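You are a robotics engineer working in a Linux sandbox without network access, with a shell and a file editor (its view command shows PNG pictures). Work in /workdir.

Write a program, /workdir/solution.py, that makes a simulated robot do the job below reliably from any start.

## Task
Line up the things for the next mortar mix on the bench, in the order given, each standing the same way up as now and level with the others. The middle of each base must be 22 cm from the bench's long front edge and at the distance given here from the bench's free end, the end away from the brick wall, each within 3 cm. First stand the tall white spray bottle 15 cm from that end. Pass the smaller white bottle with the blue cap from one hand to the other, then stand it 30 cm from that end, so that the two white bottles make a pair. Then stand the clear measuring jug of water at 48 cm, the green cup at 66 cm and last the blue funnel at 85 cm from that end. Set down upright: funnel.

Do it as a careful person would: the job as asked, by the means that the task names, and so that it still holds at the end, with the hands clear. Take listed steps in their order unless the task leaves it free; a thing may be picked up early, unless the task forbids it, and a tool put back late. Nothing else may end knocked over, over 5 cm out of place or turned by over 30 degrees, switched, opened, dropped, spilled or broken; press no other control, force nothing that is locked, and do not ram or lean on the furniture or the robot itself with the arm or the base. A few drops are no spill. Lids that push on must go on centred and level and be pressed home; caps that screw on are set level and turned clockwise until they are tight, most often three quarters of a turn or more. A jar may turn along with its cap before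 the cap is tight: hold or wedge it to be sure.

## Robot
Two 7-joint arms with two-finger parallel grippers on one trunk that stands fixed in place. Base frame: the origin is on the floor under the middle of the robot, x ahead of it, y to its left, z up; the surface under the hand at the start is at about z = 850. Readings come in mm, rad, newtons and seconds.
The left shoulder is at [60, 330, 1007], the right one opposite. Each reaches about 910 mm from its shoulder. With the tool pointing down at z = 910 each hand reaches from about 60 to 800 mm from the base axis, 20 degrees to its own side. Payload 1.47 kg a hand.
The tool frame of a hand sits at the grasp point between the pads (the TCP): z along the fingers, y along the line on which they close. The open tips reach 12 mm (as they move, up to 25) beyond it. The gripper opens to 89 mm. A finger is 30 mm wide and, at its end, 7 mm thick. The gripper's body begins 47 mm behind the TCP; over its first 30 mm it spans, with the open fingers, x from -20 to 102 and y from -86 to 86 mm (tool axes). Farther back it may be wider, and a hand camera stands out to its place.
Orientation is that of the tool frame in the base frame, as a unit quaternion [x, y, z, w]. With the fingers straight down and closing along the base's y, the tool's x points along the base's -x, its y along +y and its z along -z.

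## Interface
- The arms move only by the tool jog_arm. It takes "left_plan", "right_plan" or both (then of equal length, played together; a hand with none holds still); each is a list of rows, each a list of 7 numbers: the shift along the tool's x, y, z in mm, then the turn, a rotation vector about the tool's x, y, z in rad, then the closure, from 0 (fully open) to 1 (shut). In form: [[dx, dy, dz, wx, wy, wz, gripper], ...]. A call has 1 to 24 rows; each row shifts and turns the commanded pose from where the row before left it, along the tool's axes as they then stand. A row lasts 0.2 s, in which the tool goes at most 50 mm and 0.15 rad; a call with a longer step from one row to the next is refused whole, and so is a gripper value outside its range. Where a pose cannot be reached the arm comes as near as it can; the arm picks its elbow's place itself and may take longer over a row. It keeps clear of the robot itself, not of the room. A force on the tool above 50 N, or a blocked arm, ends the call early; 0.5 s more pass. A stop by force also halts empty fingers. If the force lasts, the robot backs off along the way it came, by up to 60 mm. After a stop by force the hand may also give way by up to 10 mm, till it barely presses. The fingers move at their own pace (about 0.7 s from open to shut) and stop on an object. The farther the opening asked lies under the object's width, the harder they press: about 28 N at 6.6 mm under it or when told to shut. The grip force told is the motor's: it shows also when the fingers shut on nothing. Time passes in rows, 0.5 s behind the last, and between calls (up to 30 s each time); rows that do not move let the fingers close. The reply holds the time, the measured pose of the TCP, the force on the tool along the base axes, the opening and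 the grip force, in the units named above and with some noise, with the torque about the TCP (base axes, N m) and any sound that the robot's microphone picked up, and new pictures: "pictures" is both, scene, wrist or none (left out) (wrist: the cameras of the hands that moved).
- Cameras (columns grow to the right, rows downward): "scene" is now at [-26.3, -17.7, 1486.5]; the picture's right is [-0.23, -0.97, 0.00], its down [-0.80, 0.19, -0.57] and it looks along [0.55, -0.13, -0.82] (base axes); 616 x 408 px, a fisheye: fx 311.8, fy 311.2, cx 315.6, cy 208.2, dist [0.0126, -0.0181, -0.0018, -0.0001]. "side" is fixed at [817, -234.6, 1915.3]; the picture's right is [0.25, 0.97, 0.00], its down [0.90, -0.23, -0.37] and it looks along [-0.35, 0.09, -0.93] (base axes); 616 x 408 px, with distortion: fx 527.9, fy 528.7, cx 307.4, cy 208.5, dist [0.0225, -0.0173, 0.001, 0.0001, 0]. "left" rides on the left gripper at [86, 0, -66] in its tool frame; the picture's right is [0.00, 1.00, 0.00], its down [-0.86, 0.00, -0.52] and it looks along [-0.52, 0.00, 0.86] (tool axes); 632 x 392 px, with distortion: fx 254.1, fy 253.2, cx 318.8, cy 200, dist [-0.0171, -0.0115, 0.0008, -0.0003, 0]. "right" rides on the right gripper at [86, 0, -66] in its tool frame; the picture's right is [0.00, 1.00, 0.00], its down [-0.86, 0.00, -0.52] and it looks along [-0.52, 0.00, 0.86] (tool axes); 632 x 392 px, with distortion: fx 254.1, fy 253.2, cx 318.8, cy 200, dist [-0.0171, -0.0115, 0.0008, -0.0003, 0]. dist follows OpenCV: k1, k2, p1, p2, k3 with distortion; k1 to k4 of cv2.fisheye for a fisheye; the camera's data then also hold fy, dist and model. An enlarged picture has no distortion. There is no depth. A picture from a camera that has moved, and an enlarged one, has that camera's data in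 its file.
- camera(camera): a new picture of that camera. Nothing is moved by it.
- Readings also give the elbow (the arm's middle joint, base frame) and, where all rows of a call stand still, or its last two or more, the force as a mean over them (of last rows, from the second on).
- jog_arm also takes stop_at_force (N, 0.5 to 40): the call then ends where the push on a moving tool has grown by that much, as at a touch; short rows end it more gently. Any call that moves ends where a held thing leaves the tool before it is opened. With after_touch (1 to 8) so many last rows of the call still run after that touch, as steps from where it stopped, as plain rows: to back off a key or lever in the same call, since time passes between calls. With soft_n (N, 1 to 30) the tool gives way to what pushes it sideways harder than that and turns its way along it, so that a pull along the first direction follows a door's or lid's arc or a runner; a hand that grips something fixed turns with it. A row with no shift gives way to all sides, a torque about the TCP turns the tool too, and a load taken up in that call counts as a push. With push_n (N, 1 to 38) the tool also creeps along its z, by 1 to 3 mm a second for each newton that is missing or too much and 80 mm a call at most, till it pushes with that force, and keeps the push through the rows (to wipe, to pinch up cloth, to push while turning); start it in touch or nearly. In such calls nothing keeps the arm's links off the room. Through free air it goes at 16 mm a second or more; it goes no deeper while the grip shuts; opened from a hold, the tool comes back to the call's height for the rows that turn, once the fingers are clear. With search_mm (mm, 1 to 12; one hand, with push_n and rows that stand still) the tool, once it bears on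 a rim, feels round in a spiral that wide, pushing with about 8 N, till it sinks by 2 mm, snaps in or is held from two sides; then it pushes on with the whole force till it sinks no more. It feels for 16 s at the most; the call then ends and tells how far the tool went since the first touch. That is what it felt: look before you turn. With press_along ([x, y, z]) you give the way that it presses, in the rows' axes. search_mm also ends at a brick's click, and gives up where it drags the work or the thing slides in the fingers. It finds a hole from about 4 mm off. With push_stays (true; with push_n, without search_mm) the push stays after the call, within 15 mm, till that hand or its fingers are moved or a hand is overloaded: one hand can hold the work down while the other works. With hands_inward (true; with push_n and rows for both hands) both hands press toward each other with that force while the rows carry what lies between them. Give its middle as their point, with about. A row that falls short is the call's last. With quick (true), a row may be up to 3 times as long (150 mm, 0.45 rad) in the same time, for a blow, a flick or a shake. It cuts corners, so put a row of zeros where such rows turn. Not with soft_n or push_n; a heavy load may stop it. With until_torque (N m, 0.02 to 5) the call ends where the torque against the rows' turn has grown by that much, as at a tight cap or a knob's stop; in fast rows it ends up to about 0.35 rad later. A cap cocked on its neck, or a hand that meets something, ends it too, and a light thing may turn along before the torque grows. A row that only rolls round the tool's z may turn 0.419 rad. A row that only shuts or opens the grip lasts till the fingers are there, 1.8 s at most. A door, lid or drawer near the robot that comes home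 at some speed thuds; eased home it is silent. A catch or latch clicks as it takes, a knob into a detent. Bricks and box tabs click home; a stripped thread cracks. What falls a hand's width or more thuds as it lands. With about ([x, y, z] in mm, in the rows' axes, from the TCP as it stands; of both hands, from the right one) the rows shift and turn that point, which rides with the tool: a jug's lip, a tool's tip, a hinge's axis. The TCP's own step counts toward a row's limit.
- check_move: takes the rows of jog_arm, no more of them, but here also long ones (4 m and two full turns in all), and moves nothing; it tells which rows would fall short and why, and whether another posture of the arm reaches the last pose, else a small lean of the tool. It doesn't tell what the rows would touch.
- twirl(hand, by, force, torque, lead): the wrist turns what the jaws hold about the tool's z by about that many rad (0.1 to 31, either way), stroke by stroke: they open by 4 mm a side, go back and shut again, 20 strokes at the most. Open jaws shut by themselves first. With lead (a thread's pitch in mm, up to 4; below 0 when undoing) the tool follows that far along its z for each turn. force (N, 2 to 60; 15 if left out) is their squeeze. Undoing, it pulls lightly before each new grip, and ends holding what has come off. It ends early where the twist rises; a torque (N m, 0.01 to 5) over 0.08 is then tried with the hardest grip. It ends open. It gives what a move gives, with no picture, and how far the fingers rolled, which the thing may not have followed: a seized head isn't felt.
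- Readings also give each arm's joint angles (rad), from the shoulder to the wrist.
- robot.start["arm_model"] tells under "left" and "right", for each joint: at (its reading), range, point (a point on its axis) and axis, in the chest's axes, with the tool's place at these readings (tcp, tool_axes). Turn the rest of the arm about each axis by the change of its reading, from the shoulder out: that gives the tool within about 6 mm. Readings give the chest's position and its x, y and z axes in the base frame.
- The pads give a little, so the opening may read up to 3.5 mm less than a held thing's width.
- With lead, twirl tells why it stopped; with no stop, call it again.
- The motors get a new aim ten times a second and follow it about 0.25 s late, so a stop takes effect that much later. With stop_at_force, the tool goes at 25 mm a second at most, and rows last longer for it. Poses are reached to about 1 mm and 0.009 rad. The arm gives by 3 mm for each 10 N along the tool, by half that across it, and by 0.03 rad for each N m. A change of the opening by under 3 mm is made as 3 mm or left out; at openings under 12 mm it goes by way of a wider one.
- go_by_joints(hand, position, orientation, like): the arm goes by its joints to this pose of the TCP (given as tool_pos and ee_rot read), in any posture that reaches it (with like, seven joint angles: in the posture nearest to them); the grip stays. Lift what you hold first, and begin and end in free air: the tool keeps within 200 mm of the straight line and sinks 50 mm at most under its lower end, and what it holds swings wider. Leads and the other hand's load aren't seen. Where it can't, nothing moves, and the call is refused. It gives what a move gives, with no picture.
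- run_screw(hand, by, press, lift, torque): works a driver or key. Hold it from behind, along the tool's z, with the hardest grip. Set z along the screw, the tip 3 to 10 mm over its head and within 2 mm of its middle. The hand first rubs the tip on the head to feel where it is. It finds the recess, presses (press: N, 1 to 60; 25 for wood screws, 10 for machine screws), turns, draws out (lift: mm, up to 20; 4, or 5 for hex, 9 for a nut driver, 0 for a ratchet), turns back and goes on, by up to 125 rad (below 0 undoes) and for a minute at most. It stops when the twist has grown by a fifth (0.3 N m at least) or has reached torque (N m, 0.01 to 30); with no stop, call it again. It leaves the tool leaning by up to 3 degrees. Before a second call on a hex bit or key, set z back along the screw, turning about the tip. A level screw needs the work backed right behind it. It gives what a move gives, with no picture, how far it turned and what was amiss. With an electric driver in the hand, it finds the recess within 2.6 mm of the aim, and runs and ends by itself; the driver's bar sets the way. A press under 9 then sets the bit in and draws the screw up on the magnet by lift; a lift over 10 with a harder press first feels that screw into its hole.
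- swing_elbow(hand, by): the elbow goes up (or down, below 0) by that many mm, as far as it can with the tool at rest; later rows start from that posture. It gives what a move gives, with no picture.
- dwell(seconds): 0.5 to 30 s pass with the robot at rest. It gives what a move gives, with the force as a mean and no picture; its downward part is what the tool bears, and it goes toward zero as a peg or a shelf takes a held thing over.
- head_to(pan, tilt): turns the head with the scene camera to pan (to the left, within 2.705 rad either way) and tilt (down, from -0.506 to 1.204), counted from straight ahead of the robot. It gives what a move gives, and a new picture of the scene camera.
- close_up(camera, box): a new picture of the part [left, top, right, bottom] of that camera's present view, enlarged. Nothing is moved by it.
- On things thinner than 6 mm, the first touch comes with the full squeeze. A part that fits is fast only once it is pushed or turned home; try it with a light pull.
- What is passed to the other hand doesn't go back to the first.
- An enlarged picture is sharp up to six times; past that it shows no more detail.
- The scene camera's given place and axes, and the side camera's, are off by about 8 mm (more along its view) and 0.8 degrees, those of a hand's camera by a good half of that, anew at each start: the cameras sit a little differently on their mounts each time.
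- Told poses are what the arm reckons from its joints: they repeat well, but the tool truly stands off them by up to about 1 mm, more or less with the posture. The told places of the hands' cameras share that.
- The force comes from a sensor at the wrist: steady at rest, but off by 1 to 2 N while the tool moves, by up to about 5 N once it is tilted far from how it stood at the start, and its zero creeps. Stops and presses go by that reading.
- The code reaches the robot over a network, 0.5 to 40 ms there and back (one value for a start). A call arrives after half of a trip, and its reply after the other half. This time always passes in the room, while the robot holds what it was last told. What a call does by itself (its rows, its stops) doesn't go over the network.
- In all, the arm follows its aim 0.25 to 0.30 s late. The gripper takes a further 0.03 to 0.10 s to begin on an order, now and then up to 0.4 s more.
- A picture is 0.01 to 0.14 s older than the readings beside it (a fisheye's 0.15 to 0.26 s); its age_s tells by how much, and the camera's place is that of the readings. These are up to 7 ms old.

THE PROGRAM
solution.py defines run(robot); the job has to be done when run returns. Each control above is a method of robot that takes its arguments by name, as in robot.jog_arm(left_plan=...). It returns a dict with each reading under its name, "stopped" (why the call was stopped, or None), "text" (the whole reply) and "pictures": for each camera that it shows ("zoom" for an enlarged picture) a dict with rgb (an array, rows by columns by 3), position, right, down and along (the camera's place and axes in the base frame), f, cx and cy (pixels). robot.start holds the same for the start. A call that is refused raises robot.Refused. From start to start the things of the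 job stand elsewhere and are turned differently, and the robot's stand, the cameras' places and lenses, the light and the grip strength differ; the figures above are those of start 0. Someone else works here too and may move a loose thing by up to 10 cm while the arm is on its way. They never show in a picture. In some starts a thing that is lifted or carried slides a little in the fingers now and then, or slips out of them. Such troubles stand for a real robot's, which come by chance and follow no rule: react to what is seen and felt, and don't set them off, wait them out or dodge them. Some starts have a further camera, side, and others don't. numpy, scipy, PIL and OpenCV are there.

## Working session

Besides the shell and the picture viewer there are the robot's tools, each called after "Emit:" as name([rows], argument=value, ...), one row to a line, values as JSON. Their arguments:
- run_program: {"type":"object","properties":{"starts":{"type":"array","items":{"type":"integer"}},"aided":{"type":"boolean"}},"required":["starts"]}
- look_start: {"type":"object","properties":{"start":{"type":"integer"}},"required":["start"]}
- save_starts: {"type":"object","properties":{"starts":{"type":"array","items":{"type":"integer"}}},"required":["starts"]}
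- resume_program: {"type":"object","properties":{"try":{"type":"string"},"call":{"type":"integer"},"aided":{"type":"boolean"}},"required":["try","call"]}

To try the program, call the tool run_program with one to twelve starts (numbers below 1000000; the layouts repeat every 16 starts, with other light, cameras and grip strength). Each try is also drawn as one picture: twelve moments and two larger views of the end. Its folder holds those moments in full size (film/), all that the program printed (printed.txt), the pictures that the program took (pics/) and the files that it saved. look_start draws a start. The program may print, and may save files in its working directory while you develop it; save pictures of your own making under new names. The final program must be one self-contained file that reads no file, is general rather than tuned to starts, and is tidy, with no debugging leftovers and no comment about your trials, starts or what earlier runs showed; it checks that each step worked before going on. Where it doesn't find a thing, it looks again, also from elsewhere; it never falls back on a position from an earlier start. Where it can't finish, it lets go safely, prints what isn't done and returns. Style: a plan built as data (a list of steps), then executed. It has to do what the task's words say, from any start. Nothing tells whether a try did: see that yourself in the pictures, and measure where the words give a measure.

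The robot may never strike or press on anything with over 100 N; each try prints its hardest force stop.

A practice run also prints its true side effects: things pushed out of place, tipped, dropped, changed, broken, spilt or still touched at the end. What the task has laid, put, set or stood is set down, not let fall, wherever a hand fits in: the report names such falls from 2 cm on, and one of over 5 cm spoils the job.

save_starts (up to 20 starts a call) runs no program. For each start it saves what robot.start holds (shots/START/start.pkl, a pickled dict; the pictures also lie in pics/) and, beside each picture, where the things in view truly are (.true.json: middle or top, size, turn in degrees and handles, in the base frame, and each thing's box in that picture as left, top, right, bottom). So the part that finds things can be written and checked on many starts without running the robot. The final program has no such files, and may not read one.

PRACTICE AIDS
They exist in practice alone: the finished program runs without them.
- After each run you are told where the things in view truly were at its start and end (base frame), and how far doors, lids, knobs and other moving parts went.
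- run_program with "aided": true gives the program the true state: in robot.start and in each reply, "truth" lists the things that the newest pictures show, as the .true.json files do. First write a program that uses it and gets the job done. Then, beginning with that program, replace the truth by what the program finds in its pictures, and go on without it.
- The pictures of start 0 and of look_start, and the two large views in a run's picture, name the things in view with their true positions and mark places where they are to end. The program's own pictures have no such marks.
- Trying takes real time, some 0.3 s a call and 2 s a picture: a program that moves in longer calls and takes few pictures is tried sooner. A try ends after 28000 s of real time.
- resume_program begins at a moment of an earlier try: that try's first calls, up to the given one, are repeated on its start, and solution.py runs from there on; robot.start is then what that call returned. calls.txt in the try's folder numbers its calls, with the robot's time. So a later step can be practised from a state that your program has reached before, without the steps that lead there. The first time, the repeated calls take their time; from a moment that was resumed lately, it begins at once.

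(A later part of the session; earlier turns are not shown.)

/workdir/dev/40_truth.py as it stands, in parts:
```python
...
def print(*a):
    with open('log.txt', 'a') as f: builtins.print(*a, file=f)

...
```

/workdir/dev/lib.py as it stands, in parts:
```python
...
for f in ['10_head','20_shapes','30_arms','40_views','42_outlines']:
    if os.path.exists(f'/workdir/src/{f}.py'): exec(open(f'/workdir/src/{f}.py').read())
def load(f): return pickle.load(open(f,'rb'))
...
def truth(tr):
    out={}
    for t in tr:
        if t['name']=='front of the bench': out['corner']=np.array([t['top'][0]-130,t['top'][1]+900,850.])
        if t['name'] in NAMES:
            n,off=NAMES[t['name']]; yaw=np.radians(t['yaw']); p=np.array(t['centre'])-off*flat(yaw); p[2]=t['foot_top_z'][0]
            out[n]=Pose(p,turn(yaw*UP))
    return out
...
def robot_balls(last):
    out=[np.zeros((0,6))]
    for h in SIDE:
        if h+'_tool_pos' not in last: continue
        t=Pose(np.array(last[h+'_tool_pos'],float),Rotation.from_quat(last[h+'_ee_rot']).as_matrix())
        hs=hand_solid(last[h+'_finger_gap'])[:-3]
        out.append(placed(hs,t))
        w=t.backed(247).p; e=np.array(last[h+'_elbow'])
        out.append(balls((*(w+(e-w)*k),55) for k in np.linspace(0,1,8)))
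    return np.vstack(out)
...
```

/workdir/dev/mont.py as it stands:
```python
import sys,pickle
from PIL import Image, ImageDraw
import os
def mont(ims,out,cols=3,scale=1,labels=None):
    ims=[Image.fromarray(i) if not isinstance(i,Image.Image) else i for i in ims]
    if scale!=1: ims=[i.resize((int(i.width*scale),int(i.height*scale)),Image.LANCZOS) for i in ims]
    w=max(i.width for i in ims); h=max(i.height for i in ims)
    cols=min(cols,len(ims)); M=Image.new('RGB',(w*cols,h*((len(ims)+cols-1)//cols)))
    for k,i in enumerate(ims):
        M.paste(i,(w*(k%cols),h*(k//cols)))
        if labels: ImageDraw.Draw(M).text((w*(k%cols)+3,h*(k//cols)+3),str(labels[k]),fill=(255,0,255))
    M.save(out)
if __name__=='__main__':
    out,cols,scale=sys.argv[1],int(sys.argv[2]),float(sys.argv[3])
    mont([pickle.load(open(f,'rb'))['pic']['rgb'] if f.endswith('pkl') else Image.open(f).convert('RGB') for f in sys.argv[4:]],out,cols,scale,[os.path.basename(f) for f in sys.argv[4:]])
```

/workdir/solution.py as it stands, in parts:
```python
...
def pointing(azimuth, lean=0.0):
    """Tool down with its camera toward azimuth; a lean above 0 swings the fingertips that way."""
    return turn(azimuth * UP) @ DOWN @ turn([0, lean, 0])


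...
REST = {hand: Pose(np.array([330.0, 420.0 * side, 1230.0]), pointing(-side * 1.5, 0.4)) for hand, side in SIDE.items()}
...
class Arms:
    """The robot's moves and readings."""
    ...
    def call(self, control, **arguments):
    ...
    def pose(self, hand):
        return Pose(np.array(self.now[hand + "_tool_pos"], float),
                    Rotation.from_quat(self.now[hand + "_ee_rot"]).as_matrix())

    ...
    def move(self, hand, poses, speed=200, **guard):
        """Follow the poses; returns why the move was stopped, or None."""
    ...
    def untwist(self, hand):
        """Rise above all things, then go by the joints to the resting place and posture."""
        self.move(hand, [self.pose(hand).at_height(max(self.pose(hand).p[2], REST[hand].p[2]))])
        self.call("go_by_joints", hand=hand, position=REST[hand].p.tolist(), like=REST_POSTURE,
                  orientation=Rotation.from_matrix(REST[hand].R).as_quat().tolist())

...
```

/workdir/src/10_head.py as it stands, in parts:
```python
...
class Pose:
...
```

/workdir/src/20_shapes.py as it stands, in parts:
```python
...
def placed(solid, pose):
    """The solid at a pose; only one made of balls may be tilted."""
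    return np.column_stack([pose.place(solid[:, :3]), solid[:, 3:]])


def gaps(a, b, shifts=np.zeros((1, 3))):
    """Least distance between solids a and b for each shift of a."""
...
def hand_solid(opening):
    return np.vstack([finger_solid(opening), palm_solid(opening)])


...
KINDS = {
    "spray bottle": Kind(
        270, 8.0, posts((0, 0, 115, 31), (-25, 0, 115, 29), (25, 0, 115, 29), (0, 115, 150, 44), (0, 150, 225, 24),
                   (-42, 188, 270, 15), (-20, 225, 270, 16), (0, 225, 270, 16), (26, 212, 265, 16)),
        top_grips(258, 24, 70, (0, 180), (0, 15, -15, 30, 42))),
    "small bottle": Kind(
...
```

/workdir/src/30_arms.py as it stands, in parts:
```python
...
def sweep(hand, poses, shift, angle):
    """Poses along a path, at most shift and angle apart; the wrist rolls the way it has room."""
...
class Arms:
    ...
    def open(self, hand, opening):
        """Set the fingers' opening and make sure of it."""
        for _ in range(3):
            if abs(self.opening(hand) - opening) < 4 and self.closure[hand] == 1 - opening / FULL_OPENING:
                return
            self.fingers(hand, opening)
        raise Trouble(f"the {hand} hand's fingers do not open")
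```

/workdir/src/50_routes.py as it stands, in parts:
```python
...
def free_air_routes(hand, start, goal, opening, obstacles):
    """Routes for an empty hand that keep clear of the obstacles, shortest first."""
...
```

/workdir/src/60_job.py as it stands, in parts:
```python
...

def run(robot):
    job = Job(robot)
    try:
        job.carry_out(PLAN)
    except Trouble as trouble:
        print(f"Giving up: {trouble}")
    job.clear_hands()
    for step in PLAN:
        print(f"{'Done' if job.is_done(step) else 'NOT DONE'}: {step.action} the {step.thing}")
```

```bash
cd /workdir/dev; cat >> lib.py <<'E'
for f in ['44_eyes','50_routes','60_job']: exec(open(f'/workdir/src/{f}.py').read().replace('def run(','def run_('))
def loadc(f):
    x=load(f); x['pic']['rgb']=cv2.imdecode(x['pic']['rgb'],1); return x
def tool(l,h): return Pose(np.array(l[h+'_tool_pos'],float),Rotation.from_quat(l[h+'_ee_rot']).as_matrix())
E
cat > t_r.py <<'E'
from lib import *
for d,a,b in (('../runs/010_start31',143,148),('../runs/010_start46',160,None)):
    fs=sorted(glob.glob(d+'/c0*.pkl')); ns=[int(f[-8:-4]) for f in fs]
    A=loadc([f for f,n in zip(fs,ns) if n<=a][-1]); B=next(x for x in (loadc(f) for f,n in zip(fs,ns) if n>a+2) if x['cam']=='right')
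    T={}
    for f,n in zip(fs,ns):
        if n<=a: T.update(truth(load(f)['truth']))
    s,g=tool(A['last'],'right'),tool(B['last'],'right')
    sol={n:placed(KINDS[n].solid,T[n]) for n in KINDS}
    r=next(free_air_routes('right',s,g,44,np.vstack(list(sol.values()))))
    print(s.p,[p.p.round() for p in r])
    sw=np.vstack([placed(hand_solid(44),p) for p in sweep('right',[s,*r],5,.05)])
    print({n:round(gaps(sw,sol[n])[0]) for n in sol}, A['last']['right_elbow'],B['last']['right_elbow'])
E
python t_r.py
```

```text
[ 531.3   50.8 1008.4] [array([ 531.,   51., 1008.]), array([ 450., -165., 1025.]), array([ 387., -382.,  985.])]
{'spray bottle': 159, 'small bottle': 59, 'jug': -7, 'cup': 31, 'funnel': 19} [312.1, -298.0, 1162.0] [86.1, -626.2, 1014.0]
[ 555.4   41.9 1025.3] [array([ 555.,   42., 1025.]), array([ 450., -222., 1024.]), array([ 545., -486.,  984.])]
{'spray bottle': 233, 'small bottle': 114, 'jug': 6, 'cup': 31, 'funnel': 19} [176.1, -350.9, 1281.1] [95.0, -523.0, 1229.9]
```

```bash
cd /workdir; cat src/10* src/20* src/30* > solution.py; cat >> solution.py <<'E'
def run(robot):
    global REST_POSTURE
    a=Arms(robot); h='right'
    P=lambda x,y,z,az,l=0: Pose(np.array([x,y,z],float),pointing(np.radians(az),np.radians(l)))
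    seq=[P(608,-179,1090,63),P(533,50,1090,63),P(398,-380,1060,105),P(535,-170,1060,105),P(416,-182,1080,42),P(580,-350,1080,42),REST[h],P(760,-130,1080,46,42),P(570,20,1080,46,42),REST[h],P(400,-460,1100,0),P(480,30,1100,0),REST[h]]
    a.untwist('left')
    for tag,like,sw in (('plane',[-0.5,-0.4,0,1.6,0,1.9,-2.0],0),('plane+swing',[-0.5,-0.4,0,1.6,0,1.9,-2.0],1),('B',[-2.0,0.4,1.9,1.7,0,1.9,-1.5],0)):
        REST_POSTURE=like; a.untwist(h); print(tag,np.round(a.now[h+'_joint angles'],1),np.round(a.now[h+'_elbow']))
        for p in seq:
            t=a.now['time']; a.move(h,[p],250); s=f"  {p.p} short {np.linalg.norm(a.pose(h).p-p.p):.0f} {np.round(a.now[h+'_joint angles'],1)} {np.round(a.now[h+'_elbow'])}"
            if sw:
                t=a.now['time']
                try: r=a.call('swing_elbow',hand=h,by=100); s+=f" -> {np.round(a.now[h+'_joint angles'],1)[:3]} {np.round(a.now[h+'_elbow'])} {a.now['time']-t:.1f}s"
                except Trouble as e: s+=str(e)[:100]
            print(s)
E
```

```text
(no output)
```

Emit:
run_program(starts=[20], aided=true)

```text
start 20: the program ran to its end; ended at 132 s after 60 calls; force stops 0; side effects: none; picture: runs/011_start20/film.png
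truly, at the start (base frame, mm): spray bottle middle [476.0, 199.0, 985.0], turned -90.0 degrees; front of the bench top [490.0, -350.0, 850.0], turned -90.0 degrees; plasticiser bottle middle [580.0, -337.0, 932.0], turned -120.0 degrees; measuring jug middle [708.0, -149.0, 922.0], turned -90.0 degrees; mixing cup middle [529.0, -477.0, 893.0], turned -126.0 degrees; funnel middle [440.0, -85.0, 912.0], turned -90.0 degrees; spray bottle trigger middle [476.0, 236.0, 1075.0], turned to -0.0 degrees (shut 0.0, open 20.0); bottle cap middle [580.0, -337.0, 1010.0], turned -120.0 degrees
truly, at the end (base frame, mm): spray bottle middle [476.0, 199.0, 985.0], turned -90.0 degrees; front of the bench top [490.0, -350.0, 850.0], turned -90.0 degrees; plasticiser bottle middle [580.0, -337.0, 932.0], turned -120.0 degrees; measuring jug middle [708.0, -149.0, 922.0], turned -90.0 degrees; mixing cup middle [529.0, -477.0, 893.0], turned -126.0 degrees; funnel middle [440.0, -85.0, 912.0], turned -90.0 degrees; spray bottle trigger middle [476.0, 236.0, 1075.0], turned to -0.0 degrees (shut 0.0, open 20.0); bottle cap middle [580.0, -337.0, 1010.0], turned -120.0 degrees
truly, parts that move: spray bottle trigger turns from 0 (shut) to 20 (open) degrees: -0 at the start, -0 to -0 on the way, -0 at the end; power isolator turns from -90 (shut) to 0 (open) degrees: 0 at the start, 0 to 0 on the way, 0 at the end; belt direction switch turns from -40 (shut) to 40 (open) degrees: 40 at the start, 40 to 40 on the way, 40 at the end; belt speed dial turns from -60 (shut) to 60 (open) degrees: 0 at the start, 0 to 0 on the way, 0 at the end; start button slides from 0 (shut) to 5 (open) mm: -0 at the start, -0 to -0 on the way, -0 at the end; stop button slides from 0 (shut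) to 5 (open) mm: -0 at the start, -0 to -0 on the way, -0 at the end; count reset button slides from 0 (shut) to 5 (open) mm: -0 at the start, -0 to -0 on the way, -0 at the end; bench scale tare button slides from 0 (shut) to 2 (open) mm: -0 at the start, -0 to -0 on the way, -0 at the end
2 [ 0.2  0.1  0.2  1.7 -0.   1.4 -1.5] [ 132. -309. 1295.] -> [0.2 0.1 0.2] [ 132. -309. 1295.] 0.8s
  [ 416. -182. 1080.] short 2 [ 0.1 -0.3  0.2  2.   0.1  1.4 -0.4] [  14. -326. 1301.] -> [ 0.1 -0.3  0.2] [  14. -326. 1301.] 0.8s
  [ 580. -350. 1080.] short 1 [-0.   0.2 -0.   1.5  0.   1.5 -0.8] [ 156. -334. 1289.] -> [-0.   0.1 -0. ] [ 155. -333. 1289.] 0.8s
  [ 330. -420. 1230.] short 1 [-0.2 -0.4 -0.3  1.7  0.3  2.  -1.9] [ -13. -334. 1296.] -> [-0.2 -0.4 -0.3] [ -12. -334. 1296.] 0.9s
  [ 760. -130. 1080.] short 1 [ 0.1  0.5  0.1  1.4  0.5  0.7 -0.9] [ 234. -304. 1247.] -> [0.1 0.5 0.1] [ 234. -304. 1247.] 0.9s
  [ 570.   20. 1080.] short 1 [ 0.4  0.   0.2  2.   0.4  0.4 -0.5] [ 110. -298. 1299.] -> [0.4 0.  0.2] [ 110. -298. 1299.] 0.9s
  [ 330. -420. 1230.] short 1 [ 0.3 -0.5 -0.6  1.7  0.1  2.  -1.7] [ -35. -387. 1284.] -> [ 0.1 -0.5 -0.5] [ -24. -359. 1291.] 1.1s
  [ 400. -460. 1100.] short 1 [-0.2 -0.4 -0.1  2.  -0.   1.5 -0.3] [-1.000e+00 -3.200e+02  1.298e+03] -> [-0.2 -0.4 -0.1] [-1.000e+00 -3.200e+02  1.298e+03] 0.9s
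  [ 480.   30. 1100.] short 1 [ 0.3  0.3  0.6  1.3 -0.2  1.6  0.8] [ 186. -265. 1269.] -> [0.3 0.3 0.6] [ 185. -266. 1269.] 0.9s
  [ 330. -420. 1230.] short 4 [ 0.  -0.5 -0.4  1.7  0.2  2.  -1.8] [ -27. -354. 1291.] -> [-0.3 -0.4 -0.2] [  -8. -318. 1296.] 1.1s
B [-2.4  0.7  2.4  1.7 -0.1  1.9 -1.4] [ -37. -464. 1255.]
  [ 608. -179. 1090.] short 2 [-2.4 -0.4  2.4  1.2  0.3  1.6 -1. ] [ 195. -245. 1258.]
  [ 533.   50. 1090.] short 2 [-2.1 -0.6  2.6  1.   0.3  1.7 -0.6] [ 191. -178. 1227.]
  [ 398. -380. 1060.] short 3 [-2.2  0.7  2.4  2.2 -0.5  1.5 -1.5] [  -8. -483. 1253.]
  [ 535. -170. 1060.] short 2 [-1.8 -0.1  2.1  1.7  0.1  1.4 -1.6] [ 121. -282. 1294.]
  [ 416. -182. 1080.] short 1 [-1.9  0.4  2.5  2.  -0.2  1.4 -0.1] [  60. -415. 1292.]
  [ 580. -350. 1080.] short 1 [-2.2 -0.3  2.   1.5  0.3  1.5 -0.9] [ 162. -277. 1282.]
  [ 330. -420. 1230.] short 1 [-2.2  0.8  2.4  1.7 -0.2  2.  -1.3] [ -29. -502. 1233.]
  [ 760. -130. 1080.] short 2 [-0.5  0.6  0.9  1.4 -0.1  0.7 -0.5] [ 254. -380. 1227.]
  [ 570.   20. 1080.] short 2 [-0.6  0.1  1.2  2.   0.2  0.4 -0.4] [ 119. -312. 1298.]
  [ 330. -420. 1230.] short 3 [-0.5 -0.4 -0.1  1.7  0.4  2.  -2. ] [   6. -303. 1299.]
  [ 400. -460. 1100.] short 1 [-0.8 -0.4  0.4  2.   0.1  1.5 -0.5] [  25. -264. 1295.]
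  [ 480.   30. 1100.] short 1 [-0.1  0.5  1.1  1.3 -0.5  1.6  1. ] [ 222. -295. 1254.]
  [ 330. -420. 1230.] short 1 [-1.5  1.3  2.6  1.6 -0.6  2.2 -0.7] [  95. -597. 1134.]
```

```bash
cd /workdir; ls; wc -l src/*.py dev/90_log.py; cat src/10_head.py src/20_shapes.py src/30_arms.py
```

```text
dev
pics
runs
shots
solution.py
src
start0
  111 src/10_head.py
  122 src/20_shapes.py
  134 src/30_arms.py
  195 src/40_views.py
  168 src/42_outlines.py
  111 src/44_eyes.py
  101 src/50_routes.py
  333 src/60_job.py
   84 dev/90_log.py
 1359 total
"""Line up the things for a mortar mix along the bench.

Units are mm, N and rad unless a name says otherwise; places are in the robot's base frame.
"""
import itertools
from collections import Counter
from contextlib import suppress
from dataclasses import dataclass, field

import cv2
import numpy as np
from scipy import ndimage, optimize, sparse
from scipy.sparse.csgraph import dijkstra
from scipy.spatial.transform import Rotation


# ---------------------------------------------------------------- the job

@dataclass(frozen=True)
class Step:
    action: str          # "stand", or "pass" (from one hand to the other, then stand)
    thing: str
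    from_end: float      # middle of the base, from the bench's free end


PLAN = [
    Step("stand", "spray bottle", 150),
    Step("pass", "small bottle", 300),
    Step("stand", "jug", 480),
    Step("stand", "cup", 660),
    Step("stand", "funnel", 850),
]
FROM_FRONT = 220         # middle of every base, from the bench's front edge
BENCH_Z = 850.0
UP = np.array([0.0, 0.0, 1.0])


class Trouble(Exception):
    """A move or a look did not work out; the step can be tried again."""


# ---------------------------------------------------------------- poses

def unit(v):
    return v / np.linalg.norm(v, axis=-1, keepdims=True)


def turn(vector):
    return Rotation.from_rotvec(vector).as_matrix()


def flat(angle):
    return np.stack([np.cos(angle), np.sin(angle), np.zeros_like(angle, float)], axis=-1)


def wrap(angle, middle=0.0):
    return (angle - middle + np.pi) % (2 * np.pi) - np.pi + middle


@dataclass(frozen=True)
class Pose:
    p: np.ndarray
    R: np.ndarray = field(default_factory=lambda: np.eye(3))

    def __matmul__(self, other):
        return Pose(self.p + self.R @ other.p, self.R @ other.R)

    def inverse(self):
        return Pose(-self.R.T @ self.p, self.R.T)

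    def place(self, points):
        return np.asarray(points) @ self.R.T + self.p

    def shifted(self, by):
        return Pose(self.p + by, self.R)

    def backed(self, distance):
        return self.shifted(-distance * self.R[:, 2])

    def at_height(self, z):
        return Pose(np.array([*self.p[:2], z]), self.R)

    @property
    def yaw(self):
        return np.arctan2(self.R[1, 0], self.R[0, 0])

    @property
    def tilt(self):
        return np.arccos(np.clip(self.R[2, 2], -1, 1))


def standing(x, y, yaw=0.0):
    return Pose(np.array([x, y, BENCH_Z]), turn(yaw * UP))


DOWN = np.diag([1.0, -1.0, -1.0])


def pointing(azimuth, lean=0.0):
    """Tool down with its camera toward azimuth; a lean above 0 swings the fingertips that way."""
    return turn(azimuth * UP) @ DOWN @ turn([0, lean, 0])


def swing_and_twist(R):
    """Split a tool orientation into its lean from straight down and its camera's azimuth."""
    axis = np.cross(-UP, R[:, 2])
    size = np.linalg.norm(axis)
    swing = axis * np.arctan2(size, -R[2, 2]) / size if size > 1e-9 else np.zeros(3)
    x = turn(-swing) @ R[:, 0]
    return swing, np.arctan2(x[1], x[0])


# ---------------------------------------------------------------- the things and how to hold them
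# A solid is an array of rows (x, y, z, radius, half height, rounding): upright cylinders grown by
# a ball.  A thing's own frame has its origin in the middle of its base.

def posts(*rows):
    """Solid from rows (x, bottom, top, radius) that stand along the thing's own x axis."""
    return np.array([[x, 0, (z0 + z1) / 2, r, (z1 - z0) / 2, 0] for x, z0, z1, r in rows], float)


def balls(rows):
    return np.array([[x, y, z, 0, 0, r] for x, y, z, r in rows], float)


NOTHING = np.zeros((0, 6))


def as_balls(solid):
    return balls((x, y, z + dz, r + s) for x, y, z, r, h, s in solid
                 for dz in np.linspace(-1, 1, 1 + int(h // 10)) * max(h - r / 2, 0))


def placed(solid, pose):
    """The solid at a pose; only one made of balls may be tilted."""
    return np.column_stack([pose.place(solid[:, :3]), solid[:, 3:]])


def gaps(a, b, shifts=np.zeros((1, 3))):
    """Least distance between solids a and b for each shift of a."""
    least = np.full(len(shifts), np.inf)
    for x, y, z, r, h, s in b:
        d = a[None, :, :3] + shifts[:, None] - (x, y, z)
        across = np.hypot(d[..., 0], d[..., 1]) - a[:, 3] - r
        up = np.abs(d[..., 2]) - a[:, 4] - h
        gap = np.hypot(np.maximum(across, 0), np.maximum(up, 0)) + np.minimum(np.maximum(across, up), 0)
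        least = np.minimum(least, (gap - a[:, 5]).min(axis=1) - s)
    return least


def finger_solid(opening):
    tip = 25 - 13 * (opening / 89) ** 2
    return balls((x, side * (opening / 2 + out), z, r) for side in (-1, 1)
                 for x, out, z, r in [(-9, 4, tip - 6, 6), (9, 4, tip - 6, 6), (-8, 6, tip - 20, 8),
                                      (8, 6, tip - 20, 8), (0, 12, tip - 40, 15), (0, 18, tip - 58, 16)])


def palm_solid(opening):
    knuckle = opening / 2 + 22
    return balls([(0, y, -67, 20) for y in (-knuckle, -knuckle / 2, 0, knuckle / 2, knuckle)]
                 + [(0, y, -92, 22) for y in (-knuckle + 6, knuckle - 6)]
                 + [(0, y, -105, 34) for y in (-22, 22)]
                 + [(0, 0, -140, 45), (0, 0, -190, 50), (0, 0, -245, 62)]
                 + [(82, y, -67, 20) for y in (-8, 8)] + [(50, 0, -95, 18)])


def hand_solid(opening):
    return np.vstack([finger_solid(opening), palm_solid(opening)])


@dataclass(frozen=True)
class Grip:
    tool: Pose           # in the thing's frame
    opening: float       # of the fingers on the way in and out
    width: float         # of what they close on
    cost: float = 0.0


def top_grips(height, width, opening, azimuths, leans):
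    return [Grip(Pose(height * UP, pointing(np.radians(a), np.radians(lean))), opening, width,
                 abs(lean) * (0.04 if lean > 0 else 0.06))
            for a in azimuths for lean in leans]


def rim_grips(height, radius, slope, width, azimuths, leans):
    """One finger inside and one outside, both flat against the sloping wall."""
    grips = []
    for a, side, lean in itertools.product(np.radians(azimuths), (-1, 1), leans):
        R = turn(slope * flat(a + np.pi / 2)) @ pointing(a + side * np.pi / 2, np.radians(lean))
        grips.append(Grip(Pose(radius * flat(a) + height * UP, R), 44, width,
                          abs(lean) * (0.04 if lean > 0 else 0.06)))
    return grips


def side_grips(height, width, back, azimuths, leans):
    """Round the body, with the hand's camera underneath."""
    return [Grip(Pose(height * UP + back * flat(np.radians(a)), pointing(np.radians(a), -np.radians(lean))),
                 89, width) for a in azimuths for lean in leans]


ALL_ROUND = range(0, 360, 15)


@dataclass(frozen=True)
class Kind:
    height: float
    weight: float
    solid: np.ndarray
    grips: list
    squeeze: float = 0.0     # the opening asked for in the grip


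KINDS = {
    "spray bottle": Kind(
        270, 8.0, posts((0, 0, 115, 31), (-25, 0, 115, 29), (25, 0, 115, 29), (0, 115, 150, 44), (0, 150, 225, 24),
                   (-42, 188, 270, 15), (-20, 225, 270, 16), (0, 225, 270, 16), (26, 212, 265, 16)),
        top_grips(258, 24, 70, (0, 180), (0, 15, -15, 30, 42))),
    "small bottle": Kind(
        168, 3.0, posts((0, 0, 118, 36), (0, 118, 135, 31), (0, 135, 168, 20)),
        top_grips(163, 37, 75, ALL_ROUND, (0, 20))),
    "jug": Kind(
        145, 4.6, posts((0, 0, 70, 55), (0, 70, 145, 60), (-58, 120, 145, 15), (72, 122, 140, 12), (92, 28, 138, 11)),
        rim_grips(123, 56.5, 0.06, 5, [s * a for s in (-1, 1) for a in (45, 60, 75, 90, 105, 120, 135)],
                  (0, 15, 30, 42))),
    "cup": Kind(
        85, 0.9, posts((0, 0, 40, 46), (0, 40, 85, 52)),
        rim_grips(66, 47.5, 0.134, 4.5, ALL_ROUND, (0, 20)), squeeze=1.6),
    "funnel": Kind(
        125, 0.5, posts((0, 0, 20, 58), (0, 20, 45, 46), (0, 45, 70, 27), (0, 70, 125, 8), (66, 0, 6, 13)),
        top_grips(102, 18, 60, ALL_ROUND, (0, 20))),
}
BODY_GRIPS = side_grips(92, 70, 4, ALL_ROUND, (55,))


# ---------------------------------------------------------------- the arms

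SIDE = {"left": 1, "right": -1}
OTHER = {"left": "right", "right": "left"}
FULL_OPENING = 89.0
WRIST = 247.0            # behind the grasp point
MOST_ROWS = 24
SHOULDER = {hand: np.array([60.0, 330.0 * side, 1007.0]) for hand, side in SIDE.items()}
REST = {hand: Pose(np.array([330.0, 420.0 * side, 1230.0]), pointing(-side * 1.5, 0.4)) for hand, side in SIDE.items()}
REST_POSTURE = [0.63, -0.66, -0.71, 1.70, 0.0, 1.94, -1.49]     # elbow up and out, wrist with room to roll


def roll_middle(hand):
    """The camera azimuth at which the wrist is in the middle of its roll."""
    return -SIDE[hand] * 0.7


def strain(hand, pose):
    """Rough cost of a tool pose for an arm; infinite where it is surely out of reach."""
    to_wrist = pose.backed(WRIST).p - SHOULDER[hand]
    along = to_wrist @ pose.R[:, 2]
    stretch = np.hypot(along, np.linalg.norm(to_wrist - along * pose.R[:, 2]) - 76)
    lean = np.linalg.norm(pose.R[:2, 2])
    roll = abs(wrap(swing_and_twist(pose.R)[1] - roll_middle(hand))) * (1 if lean < 0.75 else 0.5)
    if not 120 < stretch < 645 or roll > 2.9:
        return np.inf
    crooked = lean - pose.R[:, 2] @ unit((pose.p - SHOULDER[hand]) * (1, 1, 0))
    return (max(stretch - 590, 0) * 0.04 + max(260 - stretch, 0) * 0.03 + max(roll - 1.6, 0) ** 2 + 0.1 * roll
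            + 8 * crooked ** 2)


def sweep(hand, poses, shift, angle):
    """Poses along a path, at most shift and angle apart; the wrist rolls the way it has room."""
    path = []
    for a, b in itertools.pairwise(poses):
        (swing_a, twist_a), (swing_b, twist_b) = swing_and_twist(a.R), swing_and_twist(b.R)
        twist = wrap(twist_b, roll_middle(hand)) - wrap(twist_a, roll_middle(hand))
        if abs(wrap(twist)) < 0.3:
            twist = wrap(twist)
        count = int(max(np.linalg.norm(b.p - a.p) / shift,
                        (abs(twist) + np.linalg.norm(swing_b - swing_a)) / angle)) + 1
        path += [Pose(a.p + t * (b.p - a.p), turn(swing_a + t * (swing_b - swing_a)) @ pointing(twist_a + t * twist))
                 for t in np.arange(1, count + 1) / count]
    return path


class Arms:
    """The robot's moves and readings."""

    def __init__(self, robot):
        self.robot = robot
        self.now = robot.start
        self.closure = {hand: 0.0 for hand in SIDE}

    def call(self, control, **arguments):
        try:
            reply = getattr(self.robot, control)(**arguments)
        except self.robot.Refused as refusal:
            raise Trouble(f"{control} was refused: {refusal}") from None
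        if "left_tool_pos" in reply:
            self.now = reply
        return reply

    def pose(self, hand):
        return Pose(np.array(self.now[hand + "_tool_pos"], float),
                    Rotation.from_quat(self.now[hand + "_ee_rot"]).as_matrix())

    def opening(self, hand):
        return self.now[hand + "_finger_gap"]

    def load(self, hand):
        """The downward force on the tool."""
        return -self.now[hand + "_wrist_force"][2]

    def solid(self, hand):
        """The hand and its arm as they stand."""
        joints = [self.pose(hand).backed(WRIST).p, np.array(self.now[hand + "_elbow"]), SHOULDER[hand]]
        links = balls((*point, 55) for a, b in itertools.pairwise(joints) for point in np.linspace(a, b, 7))
        return np.vstack([placed(hand_solid(self.opening(hand)), self.pose(hand)), links])

    def rows(self, hand, poses):
        steps = [a.inverse() @ b for a, b in itertools.pairwise(poses)]
        return [[*map(float, step.p), *map(float, Rotation.from_matrix(step.R).as_rotvec()), self.closure[hand]]
                for step in steps]

    def can_follow(self, *legs):
        """Whether the legs, each a hand and its poses, are in reach one after the other."""
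        paths = {hand: [self.pose(hand)] for hand, _ in legs}
        for mover, poses in legs:
            leg = sweep(mover, [paths[mover][-1], *poses], 5000, 1.2)
            for hand, path in paths.items():
                path += leg if hand == mover else [path[-1]] * len(leg)
        kept = np.unique(np.linspace(0, len(path) - 1, MOST_ROWS + 1).round().astype(int))
        plans = {hand + "_plan": self.rows(hand, [path[i] for i in kept]) for hand, path in paths.items()}
        try:
            return "fall short" not in self.call("check_move", **plans)["text"]
        except Trouble:
            return False

    def move(self, hand, poses, speed=200, **guard):
        """Follow the poses; returns why the move was stopped, or None."""
        path = sweep(hand, [self.pose(hand), *poses], speed * 0.2, 0.14)
        for first in range(0, len(path), MOST_ROWS):
            rows = self.rows(hand, [self.pose(hand), *path[first:first + MOST_ROWS]])
            stopped = self.call("jog_arm", **{hand + "_plan": rows}, **guard)["stopped"]
            if stopped:
                return stopped
        return None

    def go(self, hand, poses, speed=200, **guard):
        """Follow the poses to their end, or raise Trouble."""
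        stopped = self.move(hand, poses, speed, **guard)
        short = np.linalg.norm(self.pose(hand).p - poses[-1].p)
        if stopped or short > 8:
            raise Trouble(f"the {hand} hand stopped {short:.0f} mm short ({stopped})")

    def untwist(self, hand):
        """Rise above all things, then go by the joints to the resting place and posture."""
        self.move(hand, [self.pose(hand).at_height(max(self.pose(hand).p[2], REST[hand].p[2]))])
        self.call("go_by_joints", hand=hand, position=REST[hand].p.tolist(), like=REST_POSTURE,
                  orientation=Rotation.from_matrix(REST[hand].R).as_quat().tolist())

    def fingers(self, hand, opening):
        self.closure[hand] = float(1 - opening / FULL_OPENING)
        self.call("jog_arm", **{hand + "_plan": [[0.0] * 6 + [self.closure[hand]]]})

    def open(self, hand, opening):
        """Set the fingers' opening and make sure of it."""
        for _ in range(3):
            if abs(self.opening(hand) - opening) < 4 and self.closure[hand] == 1 - opening / FULL_OPENING:
                return
            self.fingers(hand, opening)
        raise Trouble(f"the {hand} hand's fingers do not open")
```

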